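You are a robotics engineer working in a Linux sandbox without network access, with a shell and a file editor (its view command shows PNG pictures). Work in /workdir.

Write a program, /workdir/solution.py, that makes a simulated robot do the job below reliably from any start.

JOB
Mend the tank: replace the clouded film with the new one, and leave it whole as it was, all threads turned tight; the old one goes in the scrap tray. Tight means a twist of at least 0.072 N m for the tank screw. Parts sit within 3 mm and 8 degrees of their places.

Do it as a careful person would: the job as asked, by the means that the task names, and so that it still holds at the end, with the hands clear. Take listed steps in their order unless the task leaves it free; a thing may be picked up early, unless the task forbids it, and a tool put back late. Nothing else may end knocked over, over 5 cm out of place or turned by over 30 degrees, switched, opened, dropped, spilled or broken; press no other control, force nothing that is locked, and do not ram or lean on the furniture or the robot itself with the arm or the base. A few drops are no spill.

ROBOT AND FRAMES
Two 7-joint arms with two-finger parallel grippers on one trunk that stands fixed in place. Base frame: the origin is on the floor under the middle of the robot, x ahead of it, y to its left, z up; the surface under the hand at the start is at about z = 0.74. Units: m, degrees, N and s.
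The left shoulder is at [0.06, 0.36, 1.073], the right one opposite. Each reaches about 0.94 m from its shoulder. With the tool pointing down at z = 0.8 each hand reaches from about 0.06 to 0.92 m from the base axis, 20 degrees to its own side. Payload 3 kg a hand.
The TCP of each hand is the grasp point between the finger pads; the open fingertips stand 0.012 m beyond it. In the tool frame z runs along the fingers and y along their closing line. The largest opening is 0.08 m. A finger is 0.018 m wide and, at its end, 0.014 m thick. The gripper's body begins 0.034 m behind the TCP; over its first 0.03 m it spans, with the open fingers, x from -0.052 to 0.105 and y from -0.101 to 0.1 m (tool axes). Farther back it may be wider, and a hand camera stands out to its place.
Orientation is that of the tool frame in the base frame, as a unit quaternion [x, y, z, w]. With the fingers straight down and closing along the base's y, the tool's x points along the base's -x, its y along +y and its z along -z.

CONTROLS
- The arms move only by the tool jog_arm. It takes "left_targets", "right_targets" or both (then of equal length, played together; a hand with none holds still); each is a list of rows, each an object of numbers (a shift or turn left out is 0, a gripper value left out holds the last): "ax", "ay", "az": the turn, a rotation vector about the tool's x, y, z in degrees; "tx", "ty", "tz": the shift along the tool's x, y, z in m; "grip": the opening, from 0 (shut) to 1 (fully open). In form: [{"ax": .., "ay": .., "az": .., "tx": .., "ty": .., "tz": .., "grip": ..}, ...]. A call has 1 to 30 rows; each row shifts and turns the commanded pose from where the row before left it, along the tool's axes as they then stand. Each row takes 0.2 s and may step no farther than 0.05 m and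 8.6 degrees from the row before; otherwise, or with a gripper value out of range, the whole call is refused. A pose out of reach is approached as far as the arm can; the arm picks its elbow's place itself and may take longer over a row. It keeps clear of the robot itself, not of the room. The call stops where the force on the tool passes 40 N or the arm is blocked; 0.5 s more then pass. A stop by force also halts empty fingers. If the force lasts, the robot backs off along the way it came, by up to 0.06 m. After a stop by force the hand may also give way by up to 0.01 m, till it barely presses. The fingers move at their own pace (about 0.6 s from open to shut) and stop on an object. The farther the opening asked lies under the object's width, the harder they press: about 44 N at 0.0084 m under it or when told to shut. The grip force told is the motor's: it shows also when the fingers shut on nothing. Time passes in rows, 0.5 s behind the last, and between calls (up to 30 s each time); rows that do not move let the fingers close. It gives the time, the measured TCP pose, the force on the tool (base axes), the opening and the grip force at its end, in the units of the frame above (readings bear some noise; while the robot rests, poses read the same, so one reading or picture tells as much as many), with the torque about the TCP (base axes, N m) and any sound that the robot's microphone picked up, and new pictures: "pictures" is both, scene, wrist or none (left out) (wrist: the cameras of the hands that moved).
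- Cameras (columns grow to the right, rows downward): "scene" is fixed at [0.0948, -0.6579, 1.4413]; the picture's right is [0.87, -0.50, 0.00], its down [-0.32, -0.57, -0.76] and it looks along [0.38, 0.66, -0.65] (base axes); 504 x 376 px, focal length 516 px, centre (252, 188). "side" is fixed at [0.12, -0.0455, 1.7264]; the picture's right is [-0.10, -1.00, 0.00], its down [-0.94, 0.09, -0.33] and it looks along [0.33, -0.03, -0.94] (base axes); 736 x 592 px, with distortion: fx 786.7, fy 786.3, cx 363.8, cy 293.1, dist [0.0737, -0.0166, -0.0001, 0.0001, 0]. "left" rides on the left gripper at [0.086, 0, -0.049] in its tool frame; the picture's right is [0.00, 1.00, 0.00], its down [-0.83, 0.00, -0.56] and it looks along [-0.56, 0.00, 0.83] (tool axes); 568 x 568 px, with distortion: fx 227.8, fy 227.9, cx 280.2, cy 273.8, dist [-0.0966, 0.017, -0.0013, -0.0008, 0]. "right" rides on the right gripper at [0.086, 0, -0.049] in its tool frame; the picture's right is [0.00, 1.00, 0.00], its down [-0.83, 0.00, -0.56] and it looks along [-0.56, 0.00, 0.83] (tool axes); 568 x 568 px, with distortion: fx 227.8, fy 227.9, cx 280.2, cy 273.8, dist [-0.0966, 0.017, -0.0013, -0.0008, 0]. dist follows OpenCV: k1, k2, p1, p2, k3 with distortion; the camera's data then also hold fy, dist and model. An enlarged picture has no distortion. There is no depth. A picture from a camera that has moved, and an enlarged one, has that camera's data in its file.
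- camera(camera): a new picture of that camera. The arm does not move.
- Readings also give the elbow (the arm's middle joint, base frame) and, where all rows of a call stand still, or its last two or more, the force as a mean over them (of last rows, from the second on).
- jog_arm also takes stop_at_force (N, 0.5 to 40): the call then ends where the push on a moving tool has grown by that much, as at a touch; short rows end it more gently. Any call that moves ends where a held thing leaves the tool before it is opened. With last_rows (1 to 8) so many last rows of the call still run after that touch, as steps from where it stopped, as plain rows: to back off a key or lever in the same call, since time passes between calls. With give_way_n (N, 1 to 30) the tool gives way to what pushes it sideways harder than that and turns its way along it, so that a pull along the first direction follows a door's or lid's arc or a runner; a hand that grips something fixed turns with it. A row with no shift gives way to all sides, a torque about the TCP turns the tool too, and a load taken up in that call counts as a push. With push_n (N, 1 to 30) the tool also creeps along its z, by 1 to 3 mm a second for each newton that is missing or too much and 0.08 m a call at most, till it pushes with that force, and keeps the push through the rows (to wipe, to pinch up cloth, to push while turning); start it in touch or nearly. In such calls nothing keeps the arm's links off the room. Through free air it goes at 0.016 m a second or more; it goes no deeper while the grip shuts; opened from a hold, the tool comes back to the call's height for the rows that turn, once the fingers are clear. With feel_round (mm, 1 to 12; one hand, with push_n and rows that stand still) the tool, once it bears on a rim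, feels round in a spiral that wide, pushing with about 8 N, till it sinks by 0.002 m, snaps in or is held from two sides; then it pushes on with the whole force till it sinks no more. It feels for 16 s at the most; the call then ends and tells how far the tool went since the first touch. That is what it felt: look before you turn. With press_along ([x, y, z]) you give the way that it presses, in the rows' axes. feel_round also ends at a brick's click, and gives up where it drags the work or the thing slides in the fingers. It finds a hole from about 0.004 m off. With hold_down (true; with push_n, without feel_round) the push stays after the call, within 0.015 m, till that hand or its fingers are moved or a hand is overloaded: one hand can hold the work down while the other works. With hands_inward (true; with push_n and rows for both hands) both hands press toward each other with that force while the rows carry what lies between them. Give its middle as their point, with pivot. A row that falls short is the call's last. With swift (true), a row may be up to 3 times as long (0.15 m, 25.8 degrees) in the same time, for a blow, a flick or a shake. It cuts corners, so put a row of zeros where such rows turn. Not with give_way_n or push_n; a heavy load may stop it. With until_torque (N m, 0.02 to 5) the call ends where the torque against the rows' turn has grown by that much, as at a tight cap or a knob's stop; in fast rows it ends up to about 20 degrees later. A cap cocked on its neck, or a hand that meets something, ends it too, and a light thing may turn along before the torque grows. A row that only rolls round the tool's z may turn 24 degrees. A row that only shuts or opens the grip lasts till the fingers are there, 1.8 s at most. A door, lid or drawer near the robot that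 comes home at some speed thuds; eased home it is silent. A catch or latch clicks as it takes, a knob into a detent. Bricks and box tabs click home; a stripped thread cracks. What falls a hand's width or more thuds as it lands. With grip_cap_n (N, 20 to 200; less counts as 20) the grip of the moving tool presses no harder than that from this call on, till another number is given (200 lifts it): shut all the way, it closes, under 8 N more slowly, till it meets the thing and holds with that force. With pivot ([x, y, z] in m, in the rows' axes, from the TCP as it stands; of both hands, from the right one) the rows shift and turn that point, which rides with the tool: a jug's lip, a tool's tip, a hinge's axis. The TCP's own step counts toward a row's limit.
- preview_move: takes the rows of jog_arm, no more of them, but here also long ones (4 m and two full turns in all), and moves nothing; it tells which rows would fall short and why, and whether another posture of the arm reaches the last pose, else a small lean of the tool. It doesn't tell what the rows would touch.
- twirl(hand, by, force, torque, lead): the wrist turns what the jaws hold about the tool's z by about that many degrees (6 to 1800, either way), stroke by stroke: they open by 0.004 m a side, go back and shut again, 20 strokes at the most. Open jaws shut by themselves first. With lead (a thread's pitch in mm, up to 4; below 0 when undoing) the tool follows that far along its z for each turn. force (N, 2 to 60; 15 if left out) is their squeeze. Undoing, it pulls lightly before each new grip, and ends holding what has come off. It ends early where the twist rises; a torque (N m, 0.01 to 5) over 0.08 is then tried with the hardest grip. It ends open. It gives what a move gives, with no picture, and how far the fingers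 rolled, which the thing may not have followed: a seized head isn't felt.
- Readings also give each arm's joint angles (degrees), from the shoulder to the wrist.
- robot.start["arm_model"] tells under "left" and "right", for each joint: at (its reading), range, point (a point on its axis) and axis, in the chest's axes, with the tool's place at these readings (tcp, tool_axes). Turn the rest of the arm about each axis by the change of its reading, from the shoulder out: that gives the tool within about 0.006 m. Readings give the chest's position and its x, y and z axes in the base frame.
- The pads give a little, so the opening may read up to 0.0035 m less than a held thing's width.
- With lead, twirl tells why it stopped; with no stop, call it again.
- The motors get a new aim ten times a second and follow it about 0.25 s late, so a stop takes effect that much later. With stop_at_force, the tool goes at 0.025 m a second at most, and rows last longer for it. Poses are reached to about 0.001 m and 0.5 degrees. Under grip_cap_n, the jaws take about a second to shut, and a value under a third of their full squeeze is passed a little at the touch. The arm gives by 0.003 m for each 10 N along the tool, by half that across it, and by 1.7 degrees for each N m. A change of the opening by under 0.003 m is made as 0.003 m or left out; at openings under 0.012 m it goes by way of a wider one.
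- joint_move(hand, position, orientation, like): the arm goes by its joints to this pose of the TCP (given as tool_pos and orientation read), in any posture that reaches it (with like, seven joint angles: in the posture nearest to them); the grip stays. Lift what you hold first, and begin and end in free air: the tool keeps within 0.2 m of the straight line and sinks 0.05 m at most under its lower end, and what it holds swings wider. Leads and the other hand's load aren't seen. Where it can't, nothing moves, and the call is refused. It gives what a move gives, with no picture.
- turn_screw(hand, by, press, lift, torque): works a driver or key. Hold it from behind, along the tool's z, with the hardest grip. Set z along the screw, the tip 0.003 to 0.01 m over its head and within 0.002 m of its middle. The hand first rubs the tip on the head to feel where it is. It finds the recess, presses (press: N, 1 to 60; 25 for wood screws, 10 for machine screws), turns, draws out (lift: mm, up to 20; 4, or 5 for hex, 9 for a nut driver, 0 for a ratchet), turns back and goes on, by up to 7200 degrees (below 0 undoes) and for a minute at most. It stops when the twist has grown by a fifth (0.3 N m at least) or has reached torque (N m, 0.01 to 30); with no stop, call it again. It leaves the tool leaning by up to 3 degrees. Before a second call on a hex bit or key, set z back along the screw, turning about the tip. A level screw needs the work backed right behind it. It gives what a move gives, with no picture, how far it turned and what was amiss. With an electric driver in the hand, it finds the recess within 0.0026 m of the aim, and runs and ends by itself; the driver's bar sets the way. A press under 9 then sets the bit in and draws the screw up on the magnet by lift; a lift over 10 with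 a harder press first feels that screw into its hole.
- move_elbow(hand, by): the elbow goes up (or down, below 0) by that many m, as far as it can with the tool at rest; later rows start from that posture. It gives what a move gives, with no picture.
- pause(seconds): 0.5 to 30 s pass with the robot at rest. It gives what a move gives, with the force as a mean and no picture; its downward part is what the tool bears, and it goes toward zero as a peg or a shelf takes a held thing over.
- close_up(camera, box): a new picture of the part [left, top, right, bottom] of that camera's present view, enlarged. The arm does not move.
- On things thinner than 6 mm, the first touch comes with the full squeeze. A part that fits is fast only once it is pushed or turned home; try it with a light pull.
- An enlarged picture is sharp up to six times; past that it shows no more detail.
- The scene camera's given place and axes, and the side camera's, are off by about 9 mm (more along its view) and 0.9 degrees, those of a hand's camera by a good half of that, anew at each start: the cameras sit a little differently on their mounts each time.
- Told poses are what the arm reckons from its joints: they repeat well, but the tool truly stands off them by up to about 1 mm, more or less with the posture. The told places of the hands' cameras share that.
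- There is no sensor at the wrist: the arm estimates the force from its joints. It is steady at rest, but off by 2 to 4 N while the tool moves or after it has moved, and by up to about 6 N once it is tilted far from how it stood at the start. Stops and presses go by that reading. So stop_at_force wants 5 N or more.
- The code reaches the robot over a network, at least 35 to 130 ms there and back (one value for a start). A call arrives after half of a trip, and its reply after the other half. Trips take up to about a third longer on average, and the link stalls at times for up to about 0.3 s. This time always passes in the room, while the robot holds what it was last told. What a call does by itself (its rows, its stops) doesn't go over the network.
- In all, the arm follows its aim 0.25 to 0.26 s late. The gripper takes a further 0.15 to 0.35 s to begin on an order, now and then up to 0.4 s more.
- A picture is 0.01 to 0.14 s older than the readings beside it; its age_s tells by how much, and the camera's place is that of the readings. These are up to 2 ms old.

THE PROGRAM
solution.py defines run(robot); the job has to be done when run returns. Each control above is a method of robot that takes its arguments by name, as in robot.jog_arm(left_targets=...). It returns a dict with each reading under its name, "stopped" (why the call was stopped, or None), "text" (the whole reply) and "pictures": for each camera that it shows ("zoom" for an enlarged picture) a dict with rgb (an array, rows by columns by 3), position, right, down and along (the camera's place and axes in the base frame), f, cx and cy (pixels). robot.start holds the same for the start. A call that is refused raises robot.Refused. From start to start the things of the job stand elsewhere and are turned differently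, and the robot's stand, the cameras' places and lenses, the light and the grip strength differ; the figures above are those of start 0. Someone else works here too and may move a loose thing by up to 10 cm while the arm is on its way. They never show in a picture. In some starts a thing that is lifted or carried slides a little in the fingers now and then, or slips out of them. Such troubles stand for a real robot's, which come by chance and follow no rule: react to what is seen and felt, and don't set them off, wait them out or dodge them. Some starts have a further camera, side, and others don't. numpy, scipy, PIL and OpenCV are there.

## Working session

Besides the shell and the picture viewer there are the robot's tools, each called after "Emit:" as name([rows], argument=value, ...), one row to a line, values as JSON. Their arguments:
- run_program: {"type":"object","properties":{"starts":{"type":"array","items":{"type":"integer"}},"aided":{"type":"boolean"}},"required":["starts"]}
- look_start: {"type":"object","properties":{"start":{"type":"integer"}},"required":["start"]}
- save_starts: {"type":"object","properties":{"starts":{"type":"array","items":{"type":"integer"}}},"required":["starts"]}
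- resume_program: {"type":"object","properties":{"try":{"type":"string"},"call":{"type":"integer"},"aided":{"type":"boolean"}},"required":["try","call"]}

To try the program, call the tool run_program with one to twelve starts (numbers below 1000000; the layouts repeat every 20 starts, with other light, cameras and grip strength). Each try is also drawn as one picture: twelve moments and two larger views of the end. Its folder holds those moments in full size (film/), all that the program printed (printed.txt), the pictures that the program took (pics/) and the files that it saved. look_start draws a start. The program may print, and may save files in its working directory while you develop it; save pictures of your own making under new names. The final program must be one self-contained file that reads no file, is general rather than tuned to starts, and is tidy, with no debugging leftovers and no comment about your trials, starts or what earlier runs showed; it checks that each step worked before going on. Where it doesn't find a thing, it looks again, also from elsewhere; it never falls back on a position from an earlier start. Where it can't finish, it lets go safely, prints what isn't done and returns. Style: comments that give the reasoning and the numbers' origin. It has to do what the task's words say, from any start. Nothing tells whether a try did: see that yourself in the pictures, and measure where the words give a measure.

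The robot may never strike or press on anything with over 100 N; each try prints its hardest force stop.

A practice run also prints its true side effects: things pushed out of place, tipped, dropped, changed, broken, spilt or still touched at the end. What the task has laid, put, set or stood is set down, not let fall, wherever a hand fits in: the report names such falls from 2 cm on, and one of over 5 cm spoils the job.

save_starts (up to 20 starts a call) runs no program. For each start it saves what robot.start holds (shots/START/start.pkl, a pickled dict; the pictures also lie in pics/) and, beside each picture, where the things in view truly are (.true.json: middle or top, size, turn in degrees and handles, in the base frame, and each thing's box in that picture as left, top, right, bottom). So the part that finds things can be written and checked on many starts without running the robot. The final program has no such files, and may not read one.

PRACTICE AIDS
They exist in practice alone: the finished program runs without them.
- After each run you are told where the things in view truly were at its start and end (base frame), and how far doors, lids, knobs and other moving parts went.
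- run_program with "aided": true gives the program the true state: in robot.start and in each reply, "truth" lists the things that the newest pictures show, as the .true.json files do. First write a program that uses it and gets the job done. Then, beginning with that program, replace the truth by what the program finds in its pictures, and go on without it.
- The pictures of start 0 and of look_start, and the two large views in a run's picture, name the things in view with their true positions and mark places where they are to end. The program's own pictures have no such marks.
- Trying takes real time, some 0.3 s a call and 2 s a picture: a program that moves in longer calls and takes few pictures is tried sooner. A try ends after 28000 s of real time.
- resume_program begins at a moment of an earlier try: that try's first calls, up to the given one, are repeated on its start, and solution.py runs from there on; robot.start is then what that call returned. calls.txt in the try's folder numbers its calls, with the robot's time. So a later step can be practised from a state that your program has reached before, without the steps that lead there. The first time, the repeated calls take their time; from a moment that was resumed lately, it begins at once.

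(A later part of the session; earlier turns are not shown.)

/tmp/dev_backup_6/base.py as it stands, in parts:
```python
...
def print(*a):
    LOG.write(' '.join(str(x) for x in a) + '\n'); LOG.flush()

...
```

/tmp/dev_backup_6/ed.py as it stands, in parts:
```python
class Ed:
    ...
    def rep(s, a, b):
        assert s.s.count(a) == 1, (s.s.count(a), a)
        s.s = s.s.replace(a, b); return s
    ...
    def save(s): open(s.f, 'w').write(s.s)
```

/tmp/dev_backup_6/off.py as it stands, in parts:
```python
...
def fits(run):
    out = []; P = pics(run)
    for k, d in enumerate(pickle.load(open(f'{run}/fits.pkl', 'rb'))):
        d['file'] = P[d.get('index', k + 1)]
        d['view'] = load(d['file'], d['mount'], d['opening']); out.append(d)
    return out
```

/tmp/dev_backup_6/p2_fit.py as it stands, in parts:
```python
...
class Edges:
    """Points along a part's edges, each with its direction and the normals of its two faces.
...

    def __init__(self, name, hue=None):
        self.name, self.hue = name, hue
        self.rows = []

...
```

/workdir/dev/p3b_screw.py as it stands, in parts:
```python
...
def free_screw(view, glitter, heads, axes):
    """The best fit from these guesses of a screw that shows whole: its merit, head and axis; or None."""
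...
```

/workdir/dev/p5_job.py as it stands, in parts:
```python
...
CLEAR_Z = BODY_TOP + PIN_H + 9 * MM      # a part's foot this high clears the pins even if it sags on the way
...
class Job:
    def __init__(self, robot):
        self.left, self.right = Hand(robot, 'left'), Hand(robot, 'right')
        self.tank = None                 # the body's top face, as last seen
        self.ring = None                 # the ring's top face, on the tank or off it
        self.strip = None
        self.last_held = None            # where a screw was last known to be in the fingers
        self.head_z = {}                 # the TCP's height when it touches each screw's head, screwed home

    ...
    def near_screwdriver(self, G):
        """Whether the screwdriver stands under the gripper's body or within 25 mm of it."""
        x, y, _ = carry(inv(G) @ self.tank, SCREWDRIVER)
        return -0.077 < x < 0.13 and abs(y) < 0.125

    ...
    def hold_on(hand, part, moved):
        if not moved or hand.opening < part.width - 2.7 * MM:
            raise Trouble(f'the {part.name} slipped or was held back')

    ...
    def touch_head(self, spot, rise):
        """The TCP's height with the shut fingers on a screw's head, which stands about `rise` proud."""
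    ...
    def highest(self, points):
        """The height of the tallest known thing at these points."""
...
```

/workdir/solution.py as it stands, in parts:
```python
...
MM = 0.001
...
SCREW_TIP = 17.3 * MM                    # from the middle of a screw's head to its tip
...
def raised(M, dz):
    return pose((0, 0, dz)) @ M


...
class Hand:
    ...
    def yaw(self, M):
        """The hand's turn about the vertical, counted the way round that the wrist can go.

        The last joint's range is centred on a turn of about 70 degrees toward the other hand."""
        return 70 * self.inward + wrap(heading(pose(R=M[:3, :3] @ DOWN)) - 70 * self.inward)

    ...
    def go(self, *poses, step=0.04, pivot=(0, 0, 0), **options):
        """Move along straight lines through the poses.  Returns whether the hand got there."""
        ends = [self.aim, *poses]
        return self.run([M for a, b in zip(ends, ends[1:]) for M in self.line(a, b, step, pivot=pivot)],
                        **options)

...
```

```bash
cd /workdir && sed -n 820,1220p solution.py
```

```text
        change = inv(self.aim) @ self.pose
        self.aim = self.aim @ nudge(0.3 * np.r_[change[:3, 3], Rotation.from_matrix(change[:3, :3]).as_rotvec()])
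        return arrived

    def travel(self, end, height):
        """Up to `height`, across, and down to the end pose."""
        way = [raised(M, max(0.0, height - M[2, 3])) for M in (self.aim, end)]
        if not self.fly(*way, end):
            raise Trouble(f'the {self.side} hand could not get to {np.round(end[:3, 3], 2)}')

    def reach(self, G):
        """Go down gently to a grip.  A touch within 2 mm of it is only the fingertips meeting the bottom."""
        return self.go(G, step=2 * MM, stop_at_force=8) or np.linalg.norm(self.pose[:3, 3] - G[:3, 3]) < 2 * MM

    def grip(self, opening):
        self.run([opening])
        return self.opening

    @staticmethod
    def holds(width, opening):
        """Whether shut fingers have a thing of that width; the pads give by about 0.7 mm."""
        return abs(opening - width + 0.7 * MM) < 2 * MM

    @property
    def loaded(self):
        return self.reading('grasp_force') > 10 and self.opening > 2 * MM

    def let_go(self, gape):
        """Lower what the fingers may still hold until it rests, open them and rise."""
        if self.loaded:
            self.go(raised(self.aim, BOARD_Z + TIP - self.aim[2, 3]), step=3 * MM, stop_at_force=7)
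        self.grip(gape)
        self.fly(raised(self.aim, 40 * MM))

    def rest(self, y):
        """Out of the other hand's way, 0.4 m to this hand's side of the work at y."""
        self.travel(upright((0.38, y - 0.4 * self.inward, 1.05)), 0.95)

    def view(self, points=None):
        """A picture from the hand's camera, enlarged to the given points as far as it shows them."""
        self.reply = self.robot.pause(seconds=0.5)     # the picture may be older than the reading
        if points is not None and self.lens:
            whole = View(self.lens, self.mount)
            whole.told = self.pose @ CAMERA
            size = whole.rgb.shape[0] - 1
            u = np.clip(whole.project(points), 0, size)
            half = max(np.ptp(u, axis=0).max() / 2 + 25, 48)       # sharp up to six times
            if half < 0.4 * size:
                middle = np.clip((u.min(0) + u.max(0)) / 2, half, size - half)
                box = [int(n) for n in (*(middle - half), *(middle + half))]
                reply = self.robot.close_up(camera=self.side, box=box)
                return View(reply['pictures']['zoom'], self.mount, self.opening)
        reply = self.robot.camera(camera=self.side)
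        self.lens = reply['pictures'][self.side]
        return View(self.lens, self.mount, self.opening)

    def see(self, part, M, off=5 * MM, resting=False):
        """The pose of a part that should be within `off` of M, or None if it isn't seen there."""
        view = self.view(carry(M, part.points))
        found, share = part.fit(view, M, off, resting)
        return found if share > GOOD_FIT else None


# ---------------------------------------------------------------------------
# The job
# ---------------------------------------------------------------------------
STROKE = (-180, 20)                      # the left hand's yaw at the two ends of a stroke on a screw
MID_STROKE = -80
SCREW_GAPE = 15 * MM                     # the fingers' opening between strokes
CLEAR_Z = BODY_TOP + PIN_H + 9 * MM      # a part's foot this high clears the pins even if it sags on the way
RING_UP = FILM_H + RING_H                # the ring's top face over the body's
FED = SCREW_TIP - HEAD_H / 2 - THREAD    # the tip's depth in the ring when it stands on its thread
TIGHT = 0.072                            # N m, as the job asks
# Where a screw's tip is tried, in steps along the tool's x and y.  The camera tells y better than x.
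TAPS = sorted(((x, y, 0) for x in range(-2, 3) for y in (-1, 0, 1)), key=lambda t: np.hypot(0.7 * t[0], t[1]))
IN_HAND = pose((0, 0, HEAD_IN_HAND))
SCREW_CARRY_Z = BODY_TOP + RING_UP + 42 * MM       # the TCP this high keeps a held screw 9 mm over the others' heads
SEARCH_Z = 0.87                          # the fingertips pass 12 mm over the screwdriver, the tallest thing on the board
# Places on the board, in the tank's frame: x to the left, y toward the robot.
PARKING = (-0.02, 0.145, 0)              # the free field before the tank
SPARE = (0.015, 0.145, 0)                # room for a screw there, inside the parked ring's window
SCREWDRIVER = (-0.167, 0.195, 0)
ATTEMPTS = 6


class Job:
    def __init__(self, robot):
        self.left, self.right = Hand(robot, 'left'), Hand(robot, 'right')
        self.tank = None                 # the body's top face, as last seen
        self.ring = None                 # the ring's top face, on the tank or off it
        self.strip = None
        self.last_held = None            # where a screw was last known to be in the fingers
        self.head_z = {}                 # the TCP's height when it touches each screw's head, screwed home

    # -- finding -------------------------------------------------------------
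    def find_tank(self):
        hand = self.left
        self.right.rest(0.0)
        for x, y in ((0.42, 0.3), (0.42, 0.12), (0.55, 0.3)):
            hand.travel(upright((x, y, 1.06)), 1.06)
            for M in RING.spot(hand.view()):
                self.tank = facing(M, pose(R=rot('z', 90)))
                return
        raise Trouble('no tank is in sight')

    def calibrate(self, hand):
        """Find the camera's true mount by looking at the ring from six sides, 0.14 m off."""
        s = hand.inward
        for _ in range(3):
            ring = raised(self.tank, RING_UP)
            middle = ring[:3, 3]
            hand.mount, views, poses = np.eye(4), [], []
            for R in (rot('z', -20 * s), rot('z', 60 * s), rot('z', 130 * s), rot('z', 90 * s) @ rot('y', 18),
                      rot('x', 20 * s), rot('y', -15)):
                hand.fly(pose(middle - R @ DOWN @ (0, 0, 0.14), R @ DOWN))
                view = hand.view(carry(ring, corners(HALF_L + 0.015, HALF_W + 0.015)) if views else None)
                guesses = [ring] + [facing(M, ring) for M in RING.spot(view)]
                M, share = max((RING.fit(view, guess, 20 * MM) for guess in guesses), key=lambda fit: fit[1])
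                if share > GOOD_FIT + 0.1:
                    views.append(view)
                    poses.append(M)
                    hand.mount, ring, spread = solve_mount(views, poses)
                    middle = ring[:3, 3]
            if len(views) >= 4:
                if spread < 0.6 * MM:                      # sound fits agree within 0.3 mm
                    self.ring, self.tank = ring, raised(level(ring), -RING_UP)
                    return
            hand.rest(self.tank[1, 3])
            self.find_tank()
        raise Trouble(f'the {hand.side} camera does not show the clamp ring clearly')

    def search(self, hand, part, near):
        """Look for a part from several places around the point `near`."""
        for shift in ((0, 0, 0), (-0.08, -0.08 * hand.inward, 0.06), (-0.08, 0.08 * hand.inward, 0.06)):
            hand.travel(upright(np.array([*near[:2], 0.97]) + shift), 0.95)
            for rough in part.spot(hand.view()):
                view = hand.view(carry(rough, corners(0.125, 0.085)))
                for lean in [(0, 0)] + [(12, 0), (-12, 0), (0, 8), (0, -8)] * bool(part.grips):
                    M, share = part.fit(view, rough @ pose(R=rot('xy', lean)), 14 * MM)
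                    if share > GOOD_FIT + 0.1:
                        return M
        raise Trouble(f'the {part.name} is nowhere in sight')

    def locate(self, hand, part, M):
        """The pose of a part that should be at M: as seen from here, or else after a search."""
        found = hand.see(part, M)
        return facing(self.search(hand, part, M[:3, 3]), M) if found is None else found

    # -- moving parts --------------------------------------------------------
    def awkwardness(self, hand, G):
        """How ill a hand pose suits the arm and the room; each term is 1 where it starts to matter."""
        roll = abs(hand.yaw(G) - 70 * hand.inward) / 160
        reach = (np.linalg.norm(G[:2, 3] - (0.06, -0.36 * hand.inward)) - 0.74) / 0.03
        gripper = carry(G, [(0.105, 0, -0.05), (0, 0.1, -0.05), (0, -0.1, -0.05)])
        leaflet = (gripper[:, 0].max() - self.tank[0, 3] - 0.11) / 0.02
        beside = (np.abs(carry(inv(self.tank), G[:3, 3])[:2]) - (HALF_L, HALF_W)).max()
        tank = (0.04 - beside) / 0.005 if G[2, 3] < self.tank[2, 3] + TIP else 0
        return roll ** 2 + max(reach, 0) + max(leaflet, 0) + max(tank, 0) + 5 * self.near_screwdriver(G)

    def near_screwdriver(self, G):
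        """Whether the screwdriver stands under the gripper's body or within 25 mm of it."""
        x, y, _ = carry(inv(G) @ self.tank, SCREWDRIVER)
        return -0.077 < x < 0.13 and abs(y) < 0.125

    def choose_grip(self, hand, part, M, rank):
        """The part's pose (of its two) and the grip: the easiest, or the next one after it."""
        choices = [(P, grip) for P in (M, M @ HALF_TURN) for grip in part.grips]
        if part is OLD_FILM:
            # The tab on the right, or in the tray the far one, away from the screwdriver.
            choices.sort(key=lambda c: (c[0] @ c[1])[:2, 3] @ (-3, 1))
        else:
            choices.sort(key=lambda c: self.awkwardness(hand, c[0] @ c[1]))
        return choices[rank % 2]

    def pick_up(self, hand, part, M, grip):
        """Take a part that lies at M, and lift it clear.  Returns its pose in the hand."""
        hand.grip(part.gape)
        hand.travel(raised(M @ grip, 25 * MM), CLEAR_Z + 50 * MM)
        M = hand.see(part, M)
        if M is None:
            raise Trouble(f'the {part.name} is no longer where it was')
        G = (level(M) if tilt(M) < 1 else M) @ grip
        hand.fly(G @ pose((0, 0, -14 * MM)))
        if not hand.reach(G):
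            raise Trouble(f'the fingers met something on their way to the {part.name}')
        if not hand.holds(part.width, hand.grip(0)):
            raise Trouble(f'the fingers missed the {part.name}')
        # The free end may sag, so the lift is checked by eye before the part goes sideways.
        held = inv(grip)
        for _ in range(3):
            foot = carry(hand.pose @ held, corners(z=-part.thickness))[:, 2].min()
            self.hold_on(hand, part, hand.go(raised(hand.aim, max(CLEAR_Z - foot, 5 * MM)), step=4 * MM, stop_at_force=15))
            held = self.in_hand(hand, part, held)
            if carry(hand.pose @ held, corners(z=-part.thickness))[:, 2].min() > CLEAR_Z - 3 * MM:
                return held
            holes = [(*xy, 0) for xy in SCREW_XY]
            if part is RING and (carry(hand.pose @ held, holes) - carry(M, holes))[:, 2].min() < 2 * THREAD:
                break                                      # a screw still has its thread and holds that corner down
        raise Trouble(f'the {part.name} does not come up freely')

    @staticmethod
    def hold_on(hand, part, moved):
        if not moved or hand.opening < part.width - 2.7 * MM:
            raise Trouble(f'the {part.name} slipped or was held back')

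    @staticmethod
    def in_hand(hand, part, held):
        """The part's pose in the hand, which was `held` before it could slide."""
        for off in (5 * MM, 15 * MM):
            M = hand.see(part, hand.pose @ held, off)
            if M is not None:
                return inv(hand.pose) @ M
        raise Trouble(f'the {part.name} is not seen in the hand')

    def put_down(self, hand, part, held, goal):
        """Carry the part over the goal, see how it sits in the fingers now, and lower it.

        If it comes to rest too high, as on a pin, it is lifted and tried a little to the side.
        Returns None when it is down, or else its pose in the hand, which still holds it up."""
        height = CLEAR_Z + part.thickness - goal[2, 3]
        # The board slides under about 11 N, so a brush against the tank has to stop the hand before that.
        if not hand.fly(raised(goal, height) @ inv(held), step=0.025, pivot=held[:3, 3], stop_at_force=9):
            self.hold_on(hand, part, hand.go(raised(hand.aim, 10 * MM), step=4 * MM, stop_at_force=15))
            return self.in_hand(hand, part, held)
        for aside in (0, 0, 0.8 * MM, -0.8 * MM):
            held = self.in_hand(hand, part, held)
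            down = goal @ pose((0, aside, 0)) @ inv(held)
            self.hold_on(hand, part, hand.fly(raised(down, min(height, 20 * MM)), step=0.015))
            landed = hand.go(raised(down, -0.5 * MM), step=2 * MM, stop_at_force=8)
            M = hand.see(part, hand.pose @ held)
            if M is not None and carry(M, corners())[:, 2].max() < goal[2, 3] + 4 * MM:
                hand.grip(part.gape)
                hand.fly(raised(hand.aim, 25 * MM))
                return None
            self.hold_on(hand, part, hand.go(raised(down, height), step=4 * MM))
        return self.in_hand(hand, part, held)

    def move(self, hand, part, M, find_goal, is_home, refuge=None):
        """Move a part that lies at M.  `find_goal` gives its goal for its pose and the chosen grip.

        A part that won't go down at its goal waits at the `refuge` while the goal is measured anew."""
        for attempt in range(ATTEMPTS):
            try:
                M, grip = self.choose_grip(hand, part, M, attempt // 3)
                goal = find_goal(M, grip, attempt)
                held = self.put_down(hand, part, self.pick_up(hand, part, M, grip), goal)
                if held is not None and refuge is not None:
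                    print(f'the {part.name} does not go down; putting it back')
                    goal = min(refuge, refuge @ HALF_TURN, key=lambda P: self.awkwardness(hand, P @ grip))
                    held = self.put_down(hand, part, held, goal)
                if held is not None:
                    raise Trouble(f'the {part.name} does not go down')
                M = goal
            except Trouble as trouble:
                print(f'{trouble}; looking again')
                hand.let_go(part.gape)
            M = self.locate(hand, part, M)
            if is_home(M):
                return M
        raise Trouble(f'the {part.name} did not get to its place')

    def over_tank(self, M):
        return np.linalg.norm(M[:2, 3] - self.tank[:2, 3]) < 0.09

    def measure_tank(self, part, height, hand_pose):
        """See the tank from where the hand will hold the next part, so that the arm's errors cancel."""
        hand = self.left
        M = raised(self.tank, height)
        for _ in range(3):
            hand.travel(raised(M @ hand_pose, 25 * MM), CLEAR_Z + 50 * MM)
            found = hand.see(part, M)
            if found is not None:
                self.tank = raised(level(found), -height)
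                return
            M = level(facing(self.search(hand, part, M[:3, 3]), M))
        raise Trouble(f'the {part.name} is not seen from close by')

    def sits(self, M, height):
        seat = raised(self.tank, height)
        return gap(facing(M, seat), seat) < 3 * MM

    # -- screws --------------------------------------------------------------
    def over_hole(self, part, M, xy):
        """Bring the left hand over a hole of a part that lies at about M.  Returns its pose as seen from there."""
        hand = self.left
        for _ in range(3):
            above = upright(carry(M, (*xy, TIP + 30 * MM)), MID_STROKE)
            hand.travel(above, above[2, 3])
            found = hand.see(part, M, resting=True)
            if found is not None:
                return found
            M = facing(self.search(hand, part, M[:3, 3]), M)
        raise Trouble(f'the {part.name} is not seen from close by')

    def over_screw(self, i):
        """Bring the left hand over a screw hole of the ring.  Returns the middle of its mouth."""
        self.ring = self.over_hole(RING, self.ring, SCREW_XY[i])
        return carry(self.ring, (*SCREW_XY[i], 0))

    def touch_head(self, spot, rise):
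        """The TCP's height with the shut fingers on a screw's head, which stands about `rise` proud."""
        hand = self.left
        top = upright(spot + (0, 0, TIP + HEAD_H + rise), MID_STROKE)
        above = raised(top, 6 * MM)
        # Aiming 2.5 mm too low makes the arm give way with about 8 N.
        hand.run(hand.line(hand.aim, above) + [0.0] + hand.line(above, raised(top, -2.5 * MM), step=2 * MM))
        while hand.pose[2, 3] < hand.aim[2, 3] + 1.2 * MM and hand.aim[2, 3] > spot[2] + TIP - 2 * MM:
            hand.go(raised(hand.aim, -2 * MM), step=2 * MM)
        z = hand.pose[2, 3]
        hand.run(hand.line(hand.aim, above) + [SCREW_GAPE])
        return z

    def rise(self, i, spot, expected):
        """How far a screw stands above where it was when home, to about 0.3 mm."""
        rise = self.touch_head(spot, expected) - self.head_z[i]
        return rise

    def at_head(self, i, spot, yaw):
        """The hand's pose around a screw's head, the fingertips 1.2 mm over the ring."""
        return upright((*spot[:2], self.head_z[i] - HEAD_H + 1.2 * MM), yaw)

    def regrip(self, low):
        """Steps that let go of a head, roll back clear of the ring, and take the head again at `low`."""
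        hand = self.left
        high = raised(low, 6 * MM)
        here = upright(high[:3, 3], hand.yaw(hand.aim))
        return ([SCREW_GAPE] + hand.line(hand.aim, here) + hand.line(here, high, turn=24)
                + hand.line(high, low, step=3 * MM) + [0.0])

    def leave_screw(self):
        hand = self.left
        here = upright(hand.aim[:3, 3] + (0, 0, 14 * MM), hand.yaw(hand.aim))
        hand.run([SCREW_GAPE] + hand.line(hand.aim, here) + hand.line(here, upright(here[:3, 3], MID_STROKE), turn=24))

    def turn_screw(self, i, spot, turns):
        """Turn a screw by its head, stroke by stroke; above 0 drives it in."""
        hand = self.left
        start, end = STROKE if turns < 0 else STROKE[::-1]
        count = int(360 * abs(turns) / abs(end - start) + 0.99)
        low, turned = (self.at_head(i, spot, yaw) for yaw in (start, start - 360 * turns / count))
        for _ in range(count):
            if not hand.run(self.regrip(low) + hand.line(low, turned, turn=20)) or not hand.holds(HEAD_D, hand.opening):
                raise Trouble('the fingers lost the screw')
        self.leave_screw()

    def twist_head(self, i, spot, degrees):
        """Twist the shut fingertips on a head under 30 N, which gives more torque than a weak grip does."""
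        hand = self.left
        top = upright((*spot[:2], self.head_z[i] - 1 * MM), MID_STROKE + degrees / 2)
        above = raised(top, 8 * MM)
        hand.run(hand.line(hand.aim, above) + [0.0] + hand.line(above, top, step=2 * MM))
        hand.run([top] * 8 + hand.line(top, upright(top[:3, 3], MID_STROKE - degrees / 2), turn=6), push_n=30)
        hand.aim = hand.pose
        hand.fly(raised(hand.aim, 15 * MM))
        self.leave_screw()

    def undo_screw(self, i):
        spot = self.over_screw(i)
        if i not in self.head_z:
            self.head_z[i] = self.touch_head(spot, 0)
            rise = 0
        else:
            rise = self.rise(i, spot, THREAD / 2)
            if rise < PITCH:
                self.twist_head(i, spot, -60)
        # A free screw rises no more, so the turning is proved by touch just short of that.
        if rise < 2.5 * MM:
            self.turn_screw(i, spot, -(3.1 * MM - rise) / PITCH)
            rise = self.rise(i, spot, 3.1 * MM)
        if rise < 2.5 * MM:
            raise Trouble('a screw does not come loose')
        self.turn_screw(i, spot, -max(THREAD - rise, 0) / PITCH - 0.7)

    def loosen_screw(self, i):
        self.turn_screw(i, self.over_screw(i), -1)

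    def ring_depth(self):
        """How deep a loose screw stands in the ring: on its thread, or on the board."""
        return FED if self.over_tank(self.ring) else RING_H

    def ring_hole(self, i):
        """Bring the left hand over a hole.  Returns its mouth, and how deep a loose screw stands in it."""
        return self.over_screw(i), self.ring_depth()

    def socket(self, i):
        """The same for a socket of the strip."""
        self.strip = self.over_hole(STRIP, self.strip, SOCKET_XY[i])
        return carry(self.strip, (*SOCKET_XY[i], 0)), STRIP_H

    def head_in(self, mouth, depth):
        """The head of the screw in the hole under the hand, or None if it is empty."""
        return standing_screw(self.left.view([mouth, mouth + (0, 0, 12 * MM)]), mouth, depth)

    def take_screw(self, head):
        """Lift a screw out of its hole."""
        hand = self.left
        G = upright(head, MID_STROKE) @ inv(IN_HAND)
        hand.grip(SCREW_GAPE)
        hand.fly(raised(G, 12 * MM))
        if not hand.reach(G) or not hand.holds(HEAD_D, hand.grip(0)):
            raise Trouble('the fingers missed a screw')
```

```bash
cd /workdir && sed -n 1220,1600p solution.py
```

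```text
            raise Trouble('the fingers missed a screw')
        self.carry_screw(raised(G, STRIP_H + 5 * MM), step=4 * MM)

    def keep_screw(self):
        self.last_held = self.left.pose[:3, 3]
        if not self.left.holds(HEAD_D, self.left.opening):
            raise Trouble('a screw is no longer held by its head')

    def carry_screw(self, *poses, **options):
        arrived = self.left.go(*poses, **options)
        self.keep_screw()
        if not arrived:
            raise Trouble('a screw was held back')

    def carry_across(self, end, height):
        """Take the held screw up to `height` at least, across, and down to the end pose."""
        height = max(height, self.left.aim[2, 3])
        self.carry_screw(*(raised(M, height - M[2, 3]) for M in (self.left.aim, end)), end, step=0.025)

    def see_screw(self):
        hand = self.left
        held = held_screw(hand.view(carry(hand.pose, [(0, 0, HEAD_IN_HAND), (0, 0, 20 * MM)])))
        if held is None:
            raise Trouble('a screw is not seen in the fingers')
        return held

    def straighten_screw(self, held):
        """Swing a screw that points away from the camera into line with the fingers, against the tank's side.

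        The hand leans so that the tip meets the wall at 40 degrees or more, and then comes upright
        over the wall's edge.  The head rises meanwhile, so that the tip needn't slide far."""
        if held[0, 2] > 0 or held[0, 3] > 3 * MM:
            raise Trouble('a screw lies badly in the fingers')
        edge = self.tank @ pose((0, HALF_W, RING_UP if self.over_tank(self.ring) else FILM_H))
        start, *way = (upright(carry(edge, (0, out * MM, up * MM)), heading(edge) - 90) @ pose(R=rot('y', pitch))
                       @ pose(-held[:3, 3]) for out, up, pitch in ((20, 8, 33), (9, 10.5, 33), (2, 11, 0), (12, 11, 0)))
        self.carry_across(start, SCREW_CARRY_Z)
        self.carry_screw(*way, step=1.5 * MM, pivot=held[:3, 3], stop_at_force=12)

    def feed_screw(self, mouth, depth):
        """Carry the held screw to a hole, and feed it in until it stands on the bottom, `depth` down."""
        hand = self.left
        hole = upright(mouth + (0, 0, SCREW_TIP), MID_STROKE)          # a screw with its tip in the mouth
        over = raised(hole, 5 * MM) @ inv(IN_HAND)
        height = over[2, 3] + 12 * MM                                  # over the other screws' heads
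        self.carry_across(over, height)

        def press(place, start, end):
            """How deep the tip gets; the arm gives way with 3 N a millimetre."""
            hand.go(*(raised(place, -z) @ inv(held) for z in (start, end)), step=2 * MM)
            self.keep_screw()
            return hole[2, 3] - (hand.pose @ held)[2, 3]
        for tap in TAPS:
            held = self.see_screw()
            if tilt(held) > 15:
                self.straighten_screw(held)
                self.carry_across(over, SCREW_CARRY_Z)
                held = self.see_screw()
            if tilt(held) > 15:
                raise Trouble('a screw does not swing into line')
            place = hole @ pose(np.multiply(tap, 1.1 * MM))
            # A tip that meets the rim either stops the hand or swings aside.
            if press(place, -3 * MM, 3 * MM) > 1.4 * MM and angle_between(self.see_screw(), held) < 7:
                break
            self.carry_screw(raised(hand.aim, 8 * MM), step=4 * MM)
        else:
            raise Trouble('a screw does not go into its hole')
        # On through the film, whose hole may lie a little aside.  A screw that is let fall the last
        # bit can bounce out again, so it is held until it stands on the bottom.
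        for tap in TAPS:
            if press(place @ pose(np.multiply(tap, 0.7 * MM)), 6.5 * MM, depth + 1.5 * MM) > depth - 1.2 * MM:
                break
        else:
            raise Trouble('a screw does not go down')
        hand.grip(SCREW_GAPE)
        hand.fly(upright(mouth + (0, 0, TIP + 30 * MM), MID_STROKE))
        if self.head_in(mouth, depth) is None:
            raise Trouble('a screw did not stay in its hole')

    def bring_screw(self, i, target, source=None):
        """See to it that a screw stands in the target hole: from the source, or from where it fell."""
        mouth, depth = target(i)
        if self.head_in(mouth, depth) is None:
            head = None if source is None else self.head_in(*source(i))
            try:
                if head is None:
                    self.take_fallen_screw()
                else:
                    self.take_screw(head)
                self.feed_screw(mouth, depth)
            except Trouble:
                self.set_aside()
                raise
        return mouth

    # -- fallen screws -------------------------------------------------------
    def set_aside(self):
        """Lay a screw that is still in the fingers where there is room to take it anew.

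        The hand turns so that one that pointed toward the camera can next be taken from its other end."""
        hand = self.left
        if hand.loaded:
            spot = upright((*carry(self.tank, SPARE)[:2], SCREW_CARRY_Z), 30)
            if hand.go(raised(hand.aim, SCREW_CARRY_Z - hand.aim[2, 3]), step=4 * MM, stop_at_force=15):
                hand.go(spot, step=0.025)
            self.last_held = hand.pose[:3, 3]
            hand.let_go(hand.opening + 8 * MM)

    def look_down(self, points, side):
        """A close-up of points on the board, from where the camera would be with the hand over them at yaw `side`.

        The hand itself keeps to what the wrist can turn, and away from the leaflet, the trunk and the other arm."""
        yaw = np.clip(self.left.yaw(upright((0, 0, 0), side)), -170, 30)
        place = np.mean(points, 0) + (upright((0, 0, 0), side) - upright((0, 0, 0), yaw))[:3, :3] @ CAMERA[:3, 3]
        x, y = np.clip(place[:2] - self.tank[:2, 3], (-0.2, -0.12), (0.02, 0.35)) + self.tank[:2, 3]
        self.left.travel(upright((x, y, SEARCH_Z), yaw), SEARCH_Z)
        return self.left.view(points)

    def measure_screw(self, view, head, axis):
        """The head and axis of a screw seen in one picture, from two more; None if they show no screw.

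        They are taken from the head's side if possible: its recess is crisp, while from the tip's
        side the screw is easily mistaken for its shadow."""
        ray = at_height(view, head, np.arange(TABLE_Z, BODY_TOP + RING_UP + 20 * MM, 0.7 * MM))
        across = unit(np.cross(axis, ray[-1] - ray[0]))
        ways = Rotation.from_rotvec(np.radians(np.arange(-45, 46, 9))[:, None] * across).apply(axis)    # all look alike
        way = np.degrees(np.arctan2(axis[1], axis[0])) if abs(axis[2]) < 0.8 else -50
        eyes, heads, tips = [], [], []
        for turn in (50, -50, 130, -130):
            view = self.look_down(ray, way + turn)
            fit = free_screw(view, glitter_map(view, head), np.repeat(ray, len(ways), 0), np.tile(ways, (len(ray), 1)))
            if fit:
                eyes.append(view.eye[:3, 3])
                heads.append(fit[1])
                tips.append(fit[1] + SCREW_TIP * fit[2])
            if len(eyes) == 2:
                (head, miss), (tip, _) = meeting_point(eyes, heads), meeting_point(eyes, tips)
                floor = BOARD_Z if self.over_board(head) else TABLE_Z
                # Lettering lies flat on the board, and a pin or a corner is too short.
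                if miss > 2 * MM or abs(np.linalg.norm(tip - head) - SCREW_TIP) > 5 * MM or max(head[2], tip[2]) < floor + 2 * MM:
                    return None
                return np.array([*head[:2], max(head[2], floor + HEAD_D / 2)]), unit(tip - head)
        return None

    def over_board(self, point, verge=0.0):
        x, y, _ = carry(inv(self.tank), point)
        return abs(x) < 0.33 + verge and -0.095 - verge < y < 0.235 + verge

    def find_fallen_screw(self):
        """Search the board patch by patch, outward from where a screw was last held; then from another side."""
        self.left.grip(0.08)
        placed = [carry(self.ring, (*xy, SCREW_TIP - self.ring_depth())) for xy in SCREW_XY]
        placed += [carry(self.tank, (*xy, PIN_H - 8 * MM)) for xy in PIN_XY]
        if self.strip is not None:
            placed += [carry(self.strip, (*xy, SCREW_TIP - STRIP_H)) for xy in SOCKET_XY]
        placed = np.array(placed)

        def is_placed(view, head, axis):
            apart = np.linalg.norm(at_height(view, head, placed[:, 2]) - placed, axis=1)
            return abs(axis[2]) > 0.8 and apart.min() < 5 * MM
        for yaw, shift in ((0, 0), (-90, 35 * MM)):
            offsets = square(0.63, 0.07) + (shift, shift, 0)
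            for offset in sorted(offsets, key=np.linalg.norm):
                centre = offset + (*self.last_held[:2], BOARD_Z + 4 * MM)
                if not self.over_board(centre, 0.04) or centre[1] < self.tank[1, 3] - 0.22:
                    continue
                view = self.look_down(centre + corners(35 * MM, 35 * MM), yaw)
                for head, axis in fallen_screws(view, centre):
                    screw = None if is_placed(view, head, axis) else self.measure_screw(view, head, axis)
                    if screw and not is_placed(view, *screw):
                        return screw
        raise Lost('a screw is nowhere in sight')

    def highest(self, points):
        """The height of the tallest known thing at these points."""
        def within(M, half):
            return (np.abs(carry(inv(M), points)[:, :2]) < half).all(1)
        outline = within(self.tank, (HALF_L, HALF_W))
        tops = [(BODY_TOP + FILM_H, outline),
                (BODY_TOP + FILM_H + TAB_TOP, within(self.tank, (TAB_X + TAB_T, TAB_HALF_W)) & ~outline),
                (self.ring[2, 3], within(self.ring, (HALF_L, HALF_W)) & ~within(self.ring, WINDOW))]
        if self.strip is not None:
            tops.append((BOARD_Z + STRIP_H, within(self.strip, STRIP_HALF)))
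        return max([TABLE_Z] + [z for z, there in tops if there.any()])

    def screw_grips(self, head, axis):
        """Ways to grip a fallen screw with the fingers down, best first: the hand's poses and the gapes.

        A lying screw can be fed only if it is held by the head and points away from the camera.  The other
        grips serve to move it; those square to the board fit along any wall, whichever way the screw lies."""
        way = np.degrees(np.arctan2(axis[1], axis[0]))
        middle = np.array([*(head + 7.6 * MM * axis)[:2], head[2]])
        if axis[2] < -0.9:
            choices, point, gape = [], head, 18 * MM
        else:
            choices, point, gape = [(head, way, 0, 18 * MM), (head, way + 180, 0, 18 * MM)], middle, 28 * MM
        choices += [(point, heading(self.tank) - turn, shift * MM, gape) for shift in (0, 6, -6) for turn in (180, 90)]
        for point, yaw, shift, gape in choices:
            G = upright(point, yaw) @ pose((shift, 0, -HEAD_IN_HAND - 0.5 * MM))
            fingertips = carry(G, square(1, 0.25) * (9.5 * MM, gape / 2 + 14.5 * MM, 0) + (0, 0, TIP))
            if -190 < self.left.yaw(G) < 45 and self.highest(fingertips) < head[2] - MM and not self.near_screwdriver(G):
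                yield G, gape

    def take_fallen_screw(self):
        hand = self.left
        head, axis = self.find_fallen_screw()
        self.last_held = head
        if axis[2] > 0.8:
            # One that stands on its head is pushed over, toward the free field.
            push = 20 * MM * unit((carry(self.tank, SPARE) - head) * (1, 1, 0) + (MM, 0, 0))
            start, end = (upright(head + (0, 0, TIP + 12 * MM) + k * push, MID_STROKE) for k in (-1.2, -0.1))
            hand.grip(0)
            hand.travel(raised(start, 25 * MM), SEARCH_Z)
            if hand.reach(start):
                hand.go(end, step=3 * MM, stop_at_force=7)
            raise Trouble('a screw stood on its head')
        for G, gape in self.screw_grips(head, axis):
            hand.grip(gape)
            hand.travel(raised(G, 15 * MM if head[2] > BODY_TOP else 30 * MM), SCREW_CARRY_Z + 30 * MM)
            if hand.reach(G) and hand.pose[2, 3] < G[2, 3] + 1.5 * MM:
                hand.grip(0)
                self.carry_screw(raised(G, SCREW_CARRY_Z - G[2, 3]), step=6 * MM, stop_at_force=15)
                return
            hand.fly(raised(hand.aim, 20 * MM))
        raise Trouble('the fingers find no room around a screw')

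    # -- driving screws in ---------------------------------------------------
    def start_screw(self, i):
        """Drive a screw in to about 0.6 mm short of home, so that the ring can still settle."""
        spot = self.bring_screw(i, self.ring_hole, self.socket)
        rise = self.rise(i, spot, THREAD)
        if rise < -1.5 * MM:
            raise Trouble('a screw is missing')
        if rise > 1.5 * MM:
            self.turn_screw(i, spot, min(rise - 0.5 * MM, 2.65 * MM) / PITCH)
            if self.rise(i, spot, 1 * MM) > 1.5 * MM:
                raise Trouble('a screw does not take its thread')

    def tighten_screw(self, i):
        """Turn a screw home, prove the twist at the wrist, and go on until the pads slip."""
        hand = self.left
        spot = self.over_screw(i)
        self.turn_screw(i, spot, max(self.rise(i, spot, 0.5 * MM), 0) / PITCH + 0.4)
        if abs(self.rise(i, spot, 0)) > PITCH:
            raise Trouble('a screw is not home')
        hand.run(self.regrip(self.at_head(i, spot, MID_STROKE)))
        squeeze = hand.reading('grasp_force')
        hand.reply = hand.robot.twirl(hand=hand.side, by=360, force=60, torque=TIGHT, lead=PITCH / MM)
        hand.aim = hand.pose
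        reason = hand.reply['stopped']
        self.leave_screw()
        # The pads slip at 0.1 to 0.2 N m, by the grip's strength; that adds a safe margin.
        self.turn_screw(i, spot, 0.6)
        if squeeze < 28:
            self.twist_head(i, spot, 60)
        if 'torque' not in (reason or ''):
            raise Trouble('a screw is not tight yet')

    def each_screw(self, step):
        """Do a step for every screw, crosswise; one that fails doesn't keep the others from it."""
        failed = None
        for i in range(len(SCREW_XY)):
            for attempt in range(ATTEMPTS):
                try:
                    step(i)
                    break
                except Trouble as trouble:
                    print(f'{trouble}; trying again')
                    self.left.let_go(SCREW_GAPE)
                    if attempt == ATTEMPTS - 1 or isinstance(trouble, Lost):
                        failed = trouble
                        break
        if failed:
            raise failed

    # -- the steps -----------------------------------------------------------
    def get_ready(self):
        self.find_tank()
        self.left.rest(self.tank[1, 3])
        self.calibrate(self.right)
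        self.right.rest(self.tank[1, 3])
        self.calibrate(self.left)

    def undo_screws(self):
        self.each_screw(self.undo_screw)

    def park_ring(self):
        """The loose screws hang in the ring and come along; on the board they stand up in it."""
        self.tank = raised(level(self.ring), -RING_UP)
        spot = self.tank @ pose(PARKING)
        spot[2, 3] = BOARD_Z + RING_H

        def find_goal(M, grip, attempt):
            if attempt and self.sits(M, RING_UP):
                self.each_screw(self.loosen_screw)
            return spot
        self.ring = facing(self.move(self.left, RING, self.ring, find_goal,
                                     lambda M: gap(facing(M, spot), spot) < 15 * MM), spot)
        # A screw that had jumped out could lie on the film, so they are counted before that is moved.
        self.last_held = spot[:3, 3]
        self.each_screw(lambda i: self.bring_screw(i, self.ring_hole))

    def scrap_old_film(self):
        hand = self.right
        self.left.rest(self.tank[1, 3])
        tray = self.tank @ pose((-0.2, 0.03, 0))

        def find_goal(*_):
            nonlocal tray
            tray = level(facing(self.search(hand, TRAY, tray[:3, 3]), HALF_TURN))
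            return tray @ pose((3 * MM, 0, TRAY_FLOOR + FILM_H - TRAY_H))

        def is_home(M):
            find_goal()
            inside = carry(inv(tray) @ M, corners(TAB_X, HALF_W))
            return (np.abs(inside[:, :2]) < TRAY_HALF).all() and inside[:, 2].max() < -8 * MM
        self.move(hand, OLD_FILM, raised(self.tank, FILM_H), find_goal, is_home)
        hand.rest(self.tank[1, 3])

    def fit_new_film(self):
        hand = self.left

        def find_goal(M, grip, attempt):
            if not self.over_tank(M):
                hand.grip(NEW_FILM.gape)
                self.measure_tank(BODY, 0, raised(grip, FILM_H))
            return raised(self.tank, FILM_H)
        film = self.search(hand, NEW_FILM, self.tank[:3, 3] + (-0.05, 0.22, 0))
        self.move(hand, NEW_FILM, film, find_goal, lambda M: self.sits(M, FILM_H), level(film))

    def stow_screws(self):
        """Screws that hang in the ring would land on the film and be pushed out, so they wait in the strip."""
        self.left.grip(0.08)
        self.strip = facing(self.search(self.left, STRIP, self.tank[:3, 3] + (-0.15, 0.2, 0)), self.tank)
        self.each_screw(lambda i: self.bring_screw(i, self.socket, self.ring_hole))

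    def refit_ring(self):
        def find_goal(M, grip, attempt):
            if not self.over_tank(M):
                self.measure_tank(NEW_FILM, FILM_H, raised(grip, RING_H))
            return raised(self.tank, RING_UP)
        ring = self.move(self.left, RING, self.ring, find_goal, lambda M: self.sits(M, RING_UP), level(self.ring))
        self.ring = facing(ring, self.tank)

    def return_screws(self):
        self.each_screw(lambda i: self.bring_screw(i, self.ring_hole, self.socket))

    def start_screws(self):
        self.each_screw(self.start_screw)

    def tighten_screws(self):
        self.each_screw(self.tighten_screw)

    def clear_hands(self):
        for hand in (self.left, self.right):
            if hand.reading('grasp_force') > 10:
                hand.let_go(hand.opening + 8 * MM)
            hand.rest(0.0 if self.tank is None else self.tank[1, 3])


def run(robot):
    job = Job(robot)
    steps = [(job.get_ready, 'find the tank'), (job.undo_screws, 'undo the screws'),
             (job.park_ring, 'take the clamp ring off'), (job.scrap_old_film, 'put the clouded film in the tray'),
             (job.fit_new_film, 'fit the new film'), (job.stow_screws, 'take the screws out of the ring'),
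             (job.refit_ring, 'put the clamp ring back'), (job.return_screws, 'put the screws back'),
             (job.start_screws, 'drive the screws in'), (job.tighten_screws, 'tighten the screws')]
    for i, (step, _) in enumerate(steps):
        try:
            step()
        except (Trouble, robot.Refused) as trouble:
            print(f'Stopped: {trouble}. Not done: {", ".join(name for _, name in steps[i:])}.')
            break
    else:
        print('The tank is mended.')
    try:
        job.clear_hands()
    except (Trouble, robot.Refused) as trouble:
        print(f'The hands may not be clear: {trouble}.')
```

```bash
cd /workdir && cp -r dev /tmp/dev_backup_7 && grep -n "\.name\b" dev/p2_fit.py dev/dbg.py dev/p3_find.py dev/p4_hand.py | head -20; grep -n "Edges(" dev/p*.py; grep -n -A6 "def rise" dev/p5_job.py; cat final.sh; cat dev/ed.py; awk 'length>120{print FILENAME": "FNR": "$0}' dev/p*.py | grep -v DBG
```

```text
dev/p2_fit.py:86:        self.name, self.hue = name, hue
dev/dbg.py:26:    model = part.edges; model.name = part.name.replace(' ', '_')
dev/dbg.py:27:    dbg('    fit', model.name, 'share %.2f' % share, 'pose', found[:3, 3] * 1000, 'head %.2f tilt %.2f' % (heading(found), tilt(found)), 'moved', vec(inv(M) @ found), dbg_paint(view, found))
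dev/dbg.py:34:    cv2.imwrite('fit_%03d_%s.jpg' % (_N['call'], model.name), im)
dev/dbg.py:35:    _FITS.append(dict(index=_N['pic'] - 1, call=_N['call'], model=model.name, M=M, found=found, share=share, mount=view.mount, opening=view.opening)); pickle.dump(_FITS, open('fits.pkl', 'wb'))
dev/p3_find.py:87:        self.name, self.spot, self.edges, self.outline = name, spot, edges, outline
dev/p2_fit.py:112:    model = Edges('ring', blueness)
dev/p2_fit.py:121:    model = Edges('frame')
dev/p2_fit.py:129:    model = Edges('tray', redness)
dev/p2_fit.py:139:    model = Edges('strip')
dev/p2_fit.py:147:    model = Edges('film')
258:    def rise(self, i, spot, expected):
259-        """How far a screw stands above where it was when home, to about 0.3 mm."""
260-        rise = self.touch_head(spot, expected) - self.head_z[i]
261-        dbg('RISE', i, '%.2f (expected %.2f)' % (rise * 1000, expected * 1000))  #DBG
262-        return rise
263-
264-    def at_head(self, i, spot, yaw):
#!/bin/bash
# the clean build
cd /workdir; python - <<'PY'
import re
parts = [open(f'dev/{n}.py').read() for n in ('p1_geom', 'p2_fit', 'p3_find', 'p3b_screw', 'p4_hand', 'p5_job')]
text = open('dev/p0_doc.py').read() + '\n\n\n'.join(p.strip('\n') for p in parts) + '\n'
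text = ''.join(l for l in text.splitlines(True) if not l.rstrip().endswith('#DBG'))
assert not re.search(r'dbg|DBG|keep\(view|Counted', text)
open('solution.py', 'w').write(text)
PY
python -m py_compile solution.py; python -m pyflakes solution.py 2>/dev/null; wc solution.py; awk 'length > 120' solution.py | wc -l
class Ed:
    def __init__(s, f): s.f = f; s.s = open(f).read()
    def rep(s, a, b):
        assert s.s.count(a) == 1, (s.s.count(a), a)
        s.s = s.s.replace(a, b); return s
    def between(s, a, b, new):
        assert s.s.count(a) == 1, (s.s.count(a), a)
        i = s.s.index(a); j = s.s.index(b, i); s.s = s.s[:i] + new + s.s[j:]; return s
    def save(s): open(s.f, 'w').write(s.s)
dev/p3b_screw.py: 85:     for stride, tries in ((1, 1), (1, 6), (1, 12), (0.8, 25), (0.6, 50), (0.45, 100), (0.3, 150), (0.2, 150), (0.1, 150)):
dev/p3b_screw.py: 184:             fits.append(free_screw(view, glitter, (middles - 5 * MM * ways).reshape(-1, 3), np.tile(ways, (len(middles), 1))))
dev/p5_job.py: 15: SEARCH_Z = 0.87                          # the fingertips pass 12 mm over the screwdriver, the tallest thing on the board
dev/p5_job.py: 133:             self.hold_on(hand, part, hand.go(raised(hand.aim, max(CLEAR_Z - foot, 5 * MM)), step=4 * MM, stop_at_force=15))
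dev/p5_job.py: 490:                 if miss > 2 * MM or abs(np.linalg.norm(tip - head) - SCREW_TIP) > 5 * MM or max(head[2], tip[2]) < floor + 2 * MM:
dev/p5_job.py: 552:             if -190 < self.left.yaw(G) < 45 and self.highest(fingertips) < head[2] - MM and not self.near_screwdriver(G):
```

```bash
cd /workdir && python - <<'PY'
import sys
sys.path.insert(0,'dev')
from ed import Ed
(Ed('dev/p2_fit.py')
 .rep("def __init__(self, name, hue=None):\n        self.name, self.hue = name, hue", "def __init__(self, hue=None):\n        self.hue = hue")
 .rep("Edges('ring', blueness)", "Edges(blueness)").rep("Edges('frame')", "Edges()").rep("Edges('tray', redness)", "Edges(redness)")
 .rep("Edges('strip')", "Edges()").rep("Edges('film')", "Edges()").save())
(Ed('dev/p3b_screw.py')
 .rep("    for stride, tries in ((1, 1), (1, 6), (1, 12), (0.8, 25), (0.6, 50), (0.45, 100), (0.3, 150), (0.2, 150), (0.1, 150)):",
      "    rounds = (1, 1), (1, 6), (1, 12), (0.8, 25), (0.6, 50), (0.45, 100), (0.3, 150), (0.2, 150), (0.1, 150)\n    for stride, tries in rounds:")
 .rep("            fits.append(free_screw(view, glitter, (middles - 5 * MM * ways).reshape(-1, 3), np.tile(ways, (len(middles), 1))))",
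      "            heads = (middles - 5 * MM * ways).reshape(-1, 3)\n            fits.append(free_screw(view, glitter, heads, np.tile(ways, (len(middles), 1))))")
 .save())
(Ed('dev/p5_job.py')
 .rep("# the fingertips pass 12 mm over the screwdriver, the tallest thing on the board", "# the fingertips pass 12 mm over the screwdriver, the board's tallest thing")
 .rep("            self.hold_on(hand, part, hand.go(raised(hand.aim, max(CLEAR_Z - foot, 5 * MM)), step=4 * MM, stop_at_force=15))",
      "            lifted = raised(hand.aim, max(CLEAR_Z - foot, 5 * MM))\n            self.hold_on(hand, part, hand.go(lifted, step=4 * MM, stop_at_force=15))")
 .rep("                if miss > 2 * MM or abs(np.linalg.norm(tip - head) - SCREW_TIP) > 5 * MM or max(head[2], tip[2]) < floor + 2 * MM:",
      "                if (miss > 2 * MM or abs(np.linalg.norm(tip - head) - SCREW_TIP) > 5 * MM\n                        or max(head[2], tip[2]) < floor + 2 * MM):")
 .rep("            if -190 < self.left.yaw(G) < 45 and self.highest(fingertips) < head[2] - MM and not self.near_screwdriver(G):",
      "            has_room = self.highest(fingertips) < head[2] - MM and not self.near_screwdriver(G)\n            if has_room and -190 < self.left.yaw(G) < 45:")
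 .rep("""        rise = self.touch_head(spot, expected) - self.head_z[i]
        dbg('RISE', i, '%.2f (expected %.2f)' % (rise * 1000, expected * 1000))  #DBG
        return rise
""", """        return self.touch_head(spot, expected) - self.head_z[i]
""").save())
PY
sed -n 170,192p dev/p3b_screw.py; ./final.sh; diff /tmp/final_v1.py solution.py; grep -n -i -E "truth|trial|aided|open\(|pickle|start [0-9]|debug" solution.py; python - <<'PY'
import ast,re
src=open('/workdir/solution.py').read()
t=ast.parse(src)
names=[n.name for n in ast.walk(t) if isinstance(n,(ast.FunctionDef,ast.ClassDef))]
for n in t.body:
    if isinstance(n,ast.Assign):
        for x in ast.walk(n):
            if isinstance(x,ast.Name) and isinstance(x.ctx,ast.Store): names.append(x.id)
print([n for n in set(names) if len(re.findall(r'\b'+n+r'\b',src))<2])
PY
```

```text
def fallen_screws(view, centre):
    """The heads and axes of what looks like a fallen screw, within 45 mm of a point on the board."""
    glitter = glitter_map(view, centre)
    points = centre + square(45 * MM, CELL).reshape(31, 31, 3)
    blur = 3 * MM * view.focal[0] / np.linalg.norm(centre - view.eye[:3, 3])
    shine = sample(cv2.GaussianBlur(glitter, (0, 0), blur), view.project(points))
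    # A screw lies on its head's rim and its tip, which makes it slope by 9 degrees; or it stands on either end.
    ways = np.array([rot('z', turn) @ rot('y', 9)[:, 0] for turn in range(0, 360, 12)] + [(0, 0, -1), (0, 0, 1)])
    heights = np.r_[[4.4 * MM] * 30, SCREW_TIP, 2 * MM]
    for spot in points[(shine == cv2.dilate(shine, np.ones((7, 7)))) & (shine > 0.4)]:
        fits = []
        for floor in (BOARD_Z, BODY_TOP + FILM_H):
            middles = at_height(view, spot + square(9 * MM, 0.75 * MM)[:, None], floor + heights + 5 * MM * ways[:, 2])
            heads = (middles - 5 * MM * ways).reshape(-1, 3)
            fits.append(free_screw(view, glitter, heads, np.tile(ways, (len(middles), 1))))
        if any(fits):
            yield max(filter(None, fits), key=lambda fit: fit[0])[1:]


def meeting_point(eyes, points):
    """Where lines of sight through these points come nearest together, and how far the worst one misses."""
 1602 10734 80049 solution.py
0
208,209c208,209
<     def __init__(self, name, hue=None):
<         self.name, self.hue = name, hue
---
>     def __init__(self, hue=None):
>         self.hue = hue
235c235
<     model = Edges('ring', blueness)
---
>     model = Edges(blueness)
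244c244
<     model = Edges('frame')
---
>     model = Edges()
252c252
<     model = Edges('tray', redness)
---
>     model = Edges(redness)
262c262
<     model = Edges('strip')
---
>     model = Edges()
270c270
<     model = Edges('film')
---
>     model = Edges()
612c612,613
<     for stride, tries in ((1, 1), (1, 6), (1, 12), (0.8, 25), (0.6, 50), (0.45, 100), (0.3, 150), (0.2, 150), (0.1, 150)):
---
>     rounds = (1, 1), (1, 6), (1, 12), (0.8, 25), (0.6, 50), (0.45, 100), (0.3, 150), (0.2, 150), (0.1, 150)
>     for stride, tries in rounds:
708c709,710
<             fits.append(free_screw(view, glitter, (middles - 5 * MM * ways).reshape(-1, 3), np.tile(ways, (len(middles), 1))))
---
>             heads = (middles - 5 * MM * ways).reshape(-1, 3)
>             fits.append(free_screw(view, glitter, heads, np.tile(ways, (len(middles), 1))))
897c899
< SEARCH_Z = 0.87                          # the fingertips pass 12 mm over the screwdriver, the tallest thing on the board
---
> SEARCH_Z = 0.87                          # the fingertips pass 12 mm over the screwdriver, the board's tallest thing
1011c1013,1014
<             self.hold_on(hand, part, hand.go(raised(hand.aim, max(CLEAR_Z - foot, 5 * MM)), step=4 * MM, stop_at_force=15))
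---
>             lifted = raised(hand.aim, max(CLEAR_Z - foot, 5 * MM))
>             self.hold_on(hand, part, hand.go(lifted, step=4 * MM, stop_at_force=15))
1134,1135c1137
<         rise = self.touch_head(spot, expected) - self.head_z[i]
<         return rise
---
>         return self.touch_head(spot, expected) - self.head_z[i]
1359c1361,1362
<                 if miss > 2 * MM or abs(np.linalg.norm(tip - head) - SCREW_TIP) > 5 * MM or max(head[2], tip[2]) < floor + 2 * MM:
---
>                 if (miss > 2 * MM or abs(np.linalg.norm(tip - head) - SCREW_TIP) > 5 * MM
>                         or max(head[2], tip[2]) < floor + 2 * MM):
1420c1423,1424
<             if -190 < self.left.yaw(G) < 45 and self.highest(fingertips) < head[2] - MM and not self.near_screwdriver(G):
---
>             has_room = self.highest(fingertips) < head[2] - MM and not self.near_screwdriver(G)
>             if has_room and -190 < self.left.yaw(G) < 45:
[]
```

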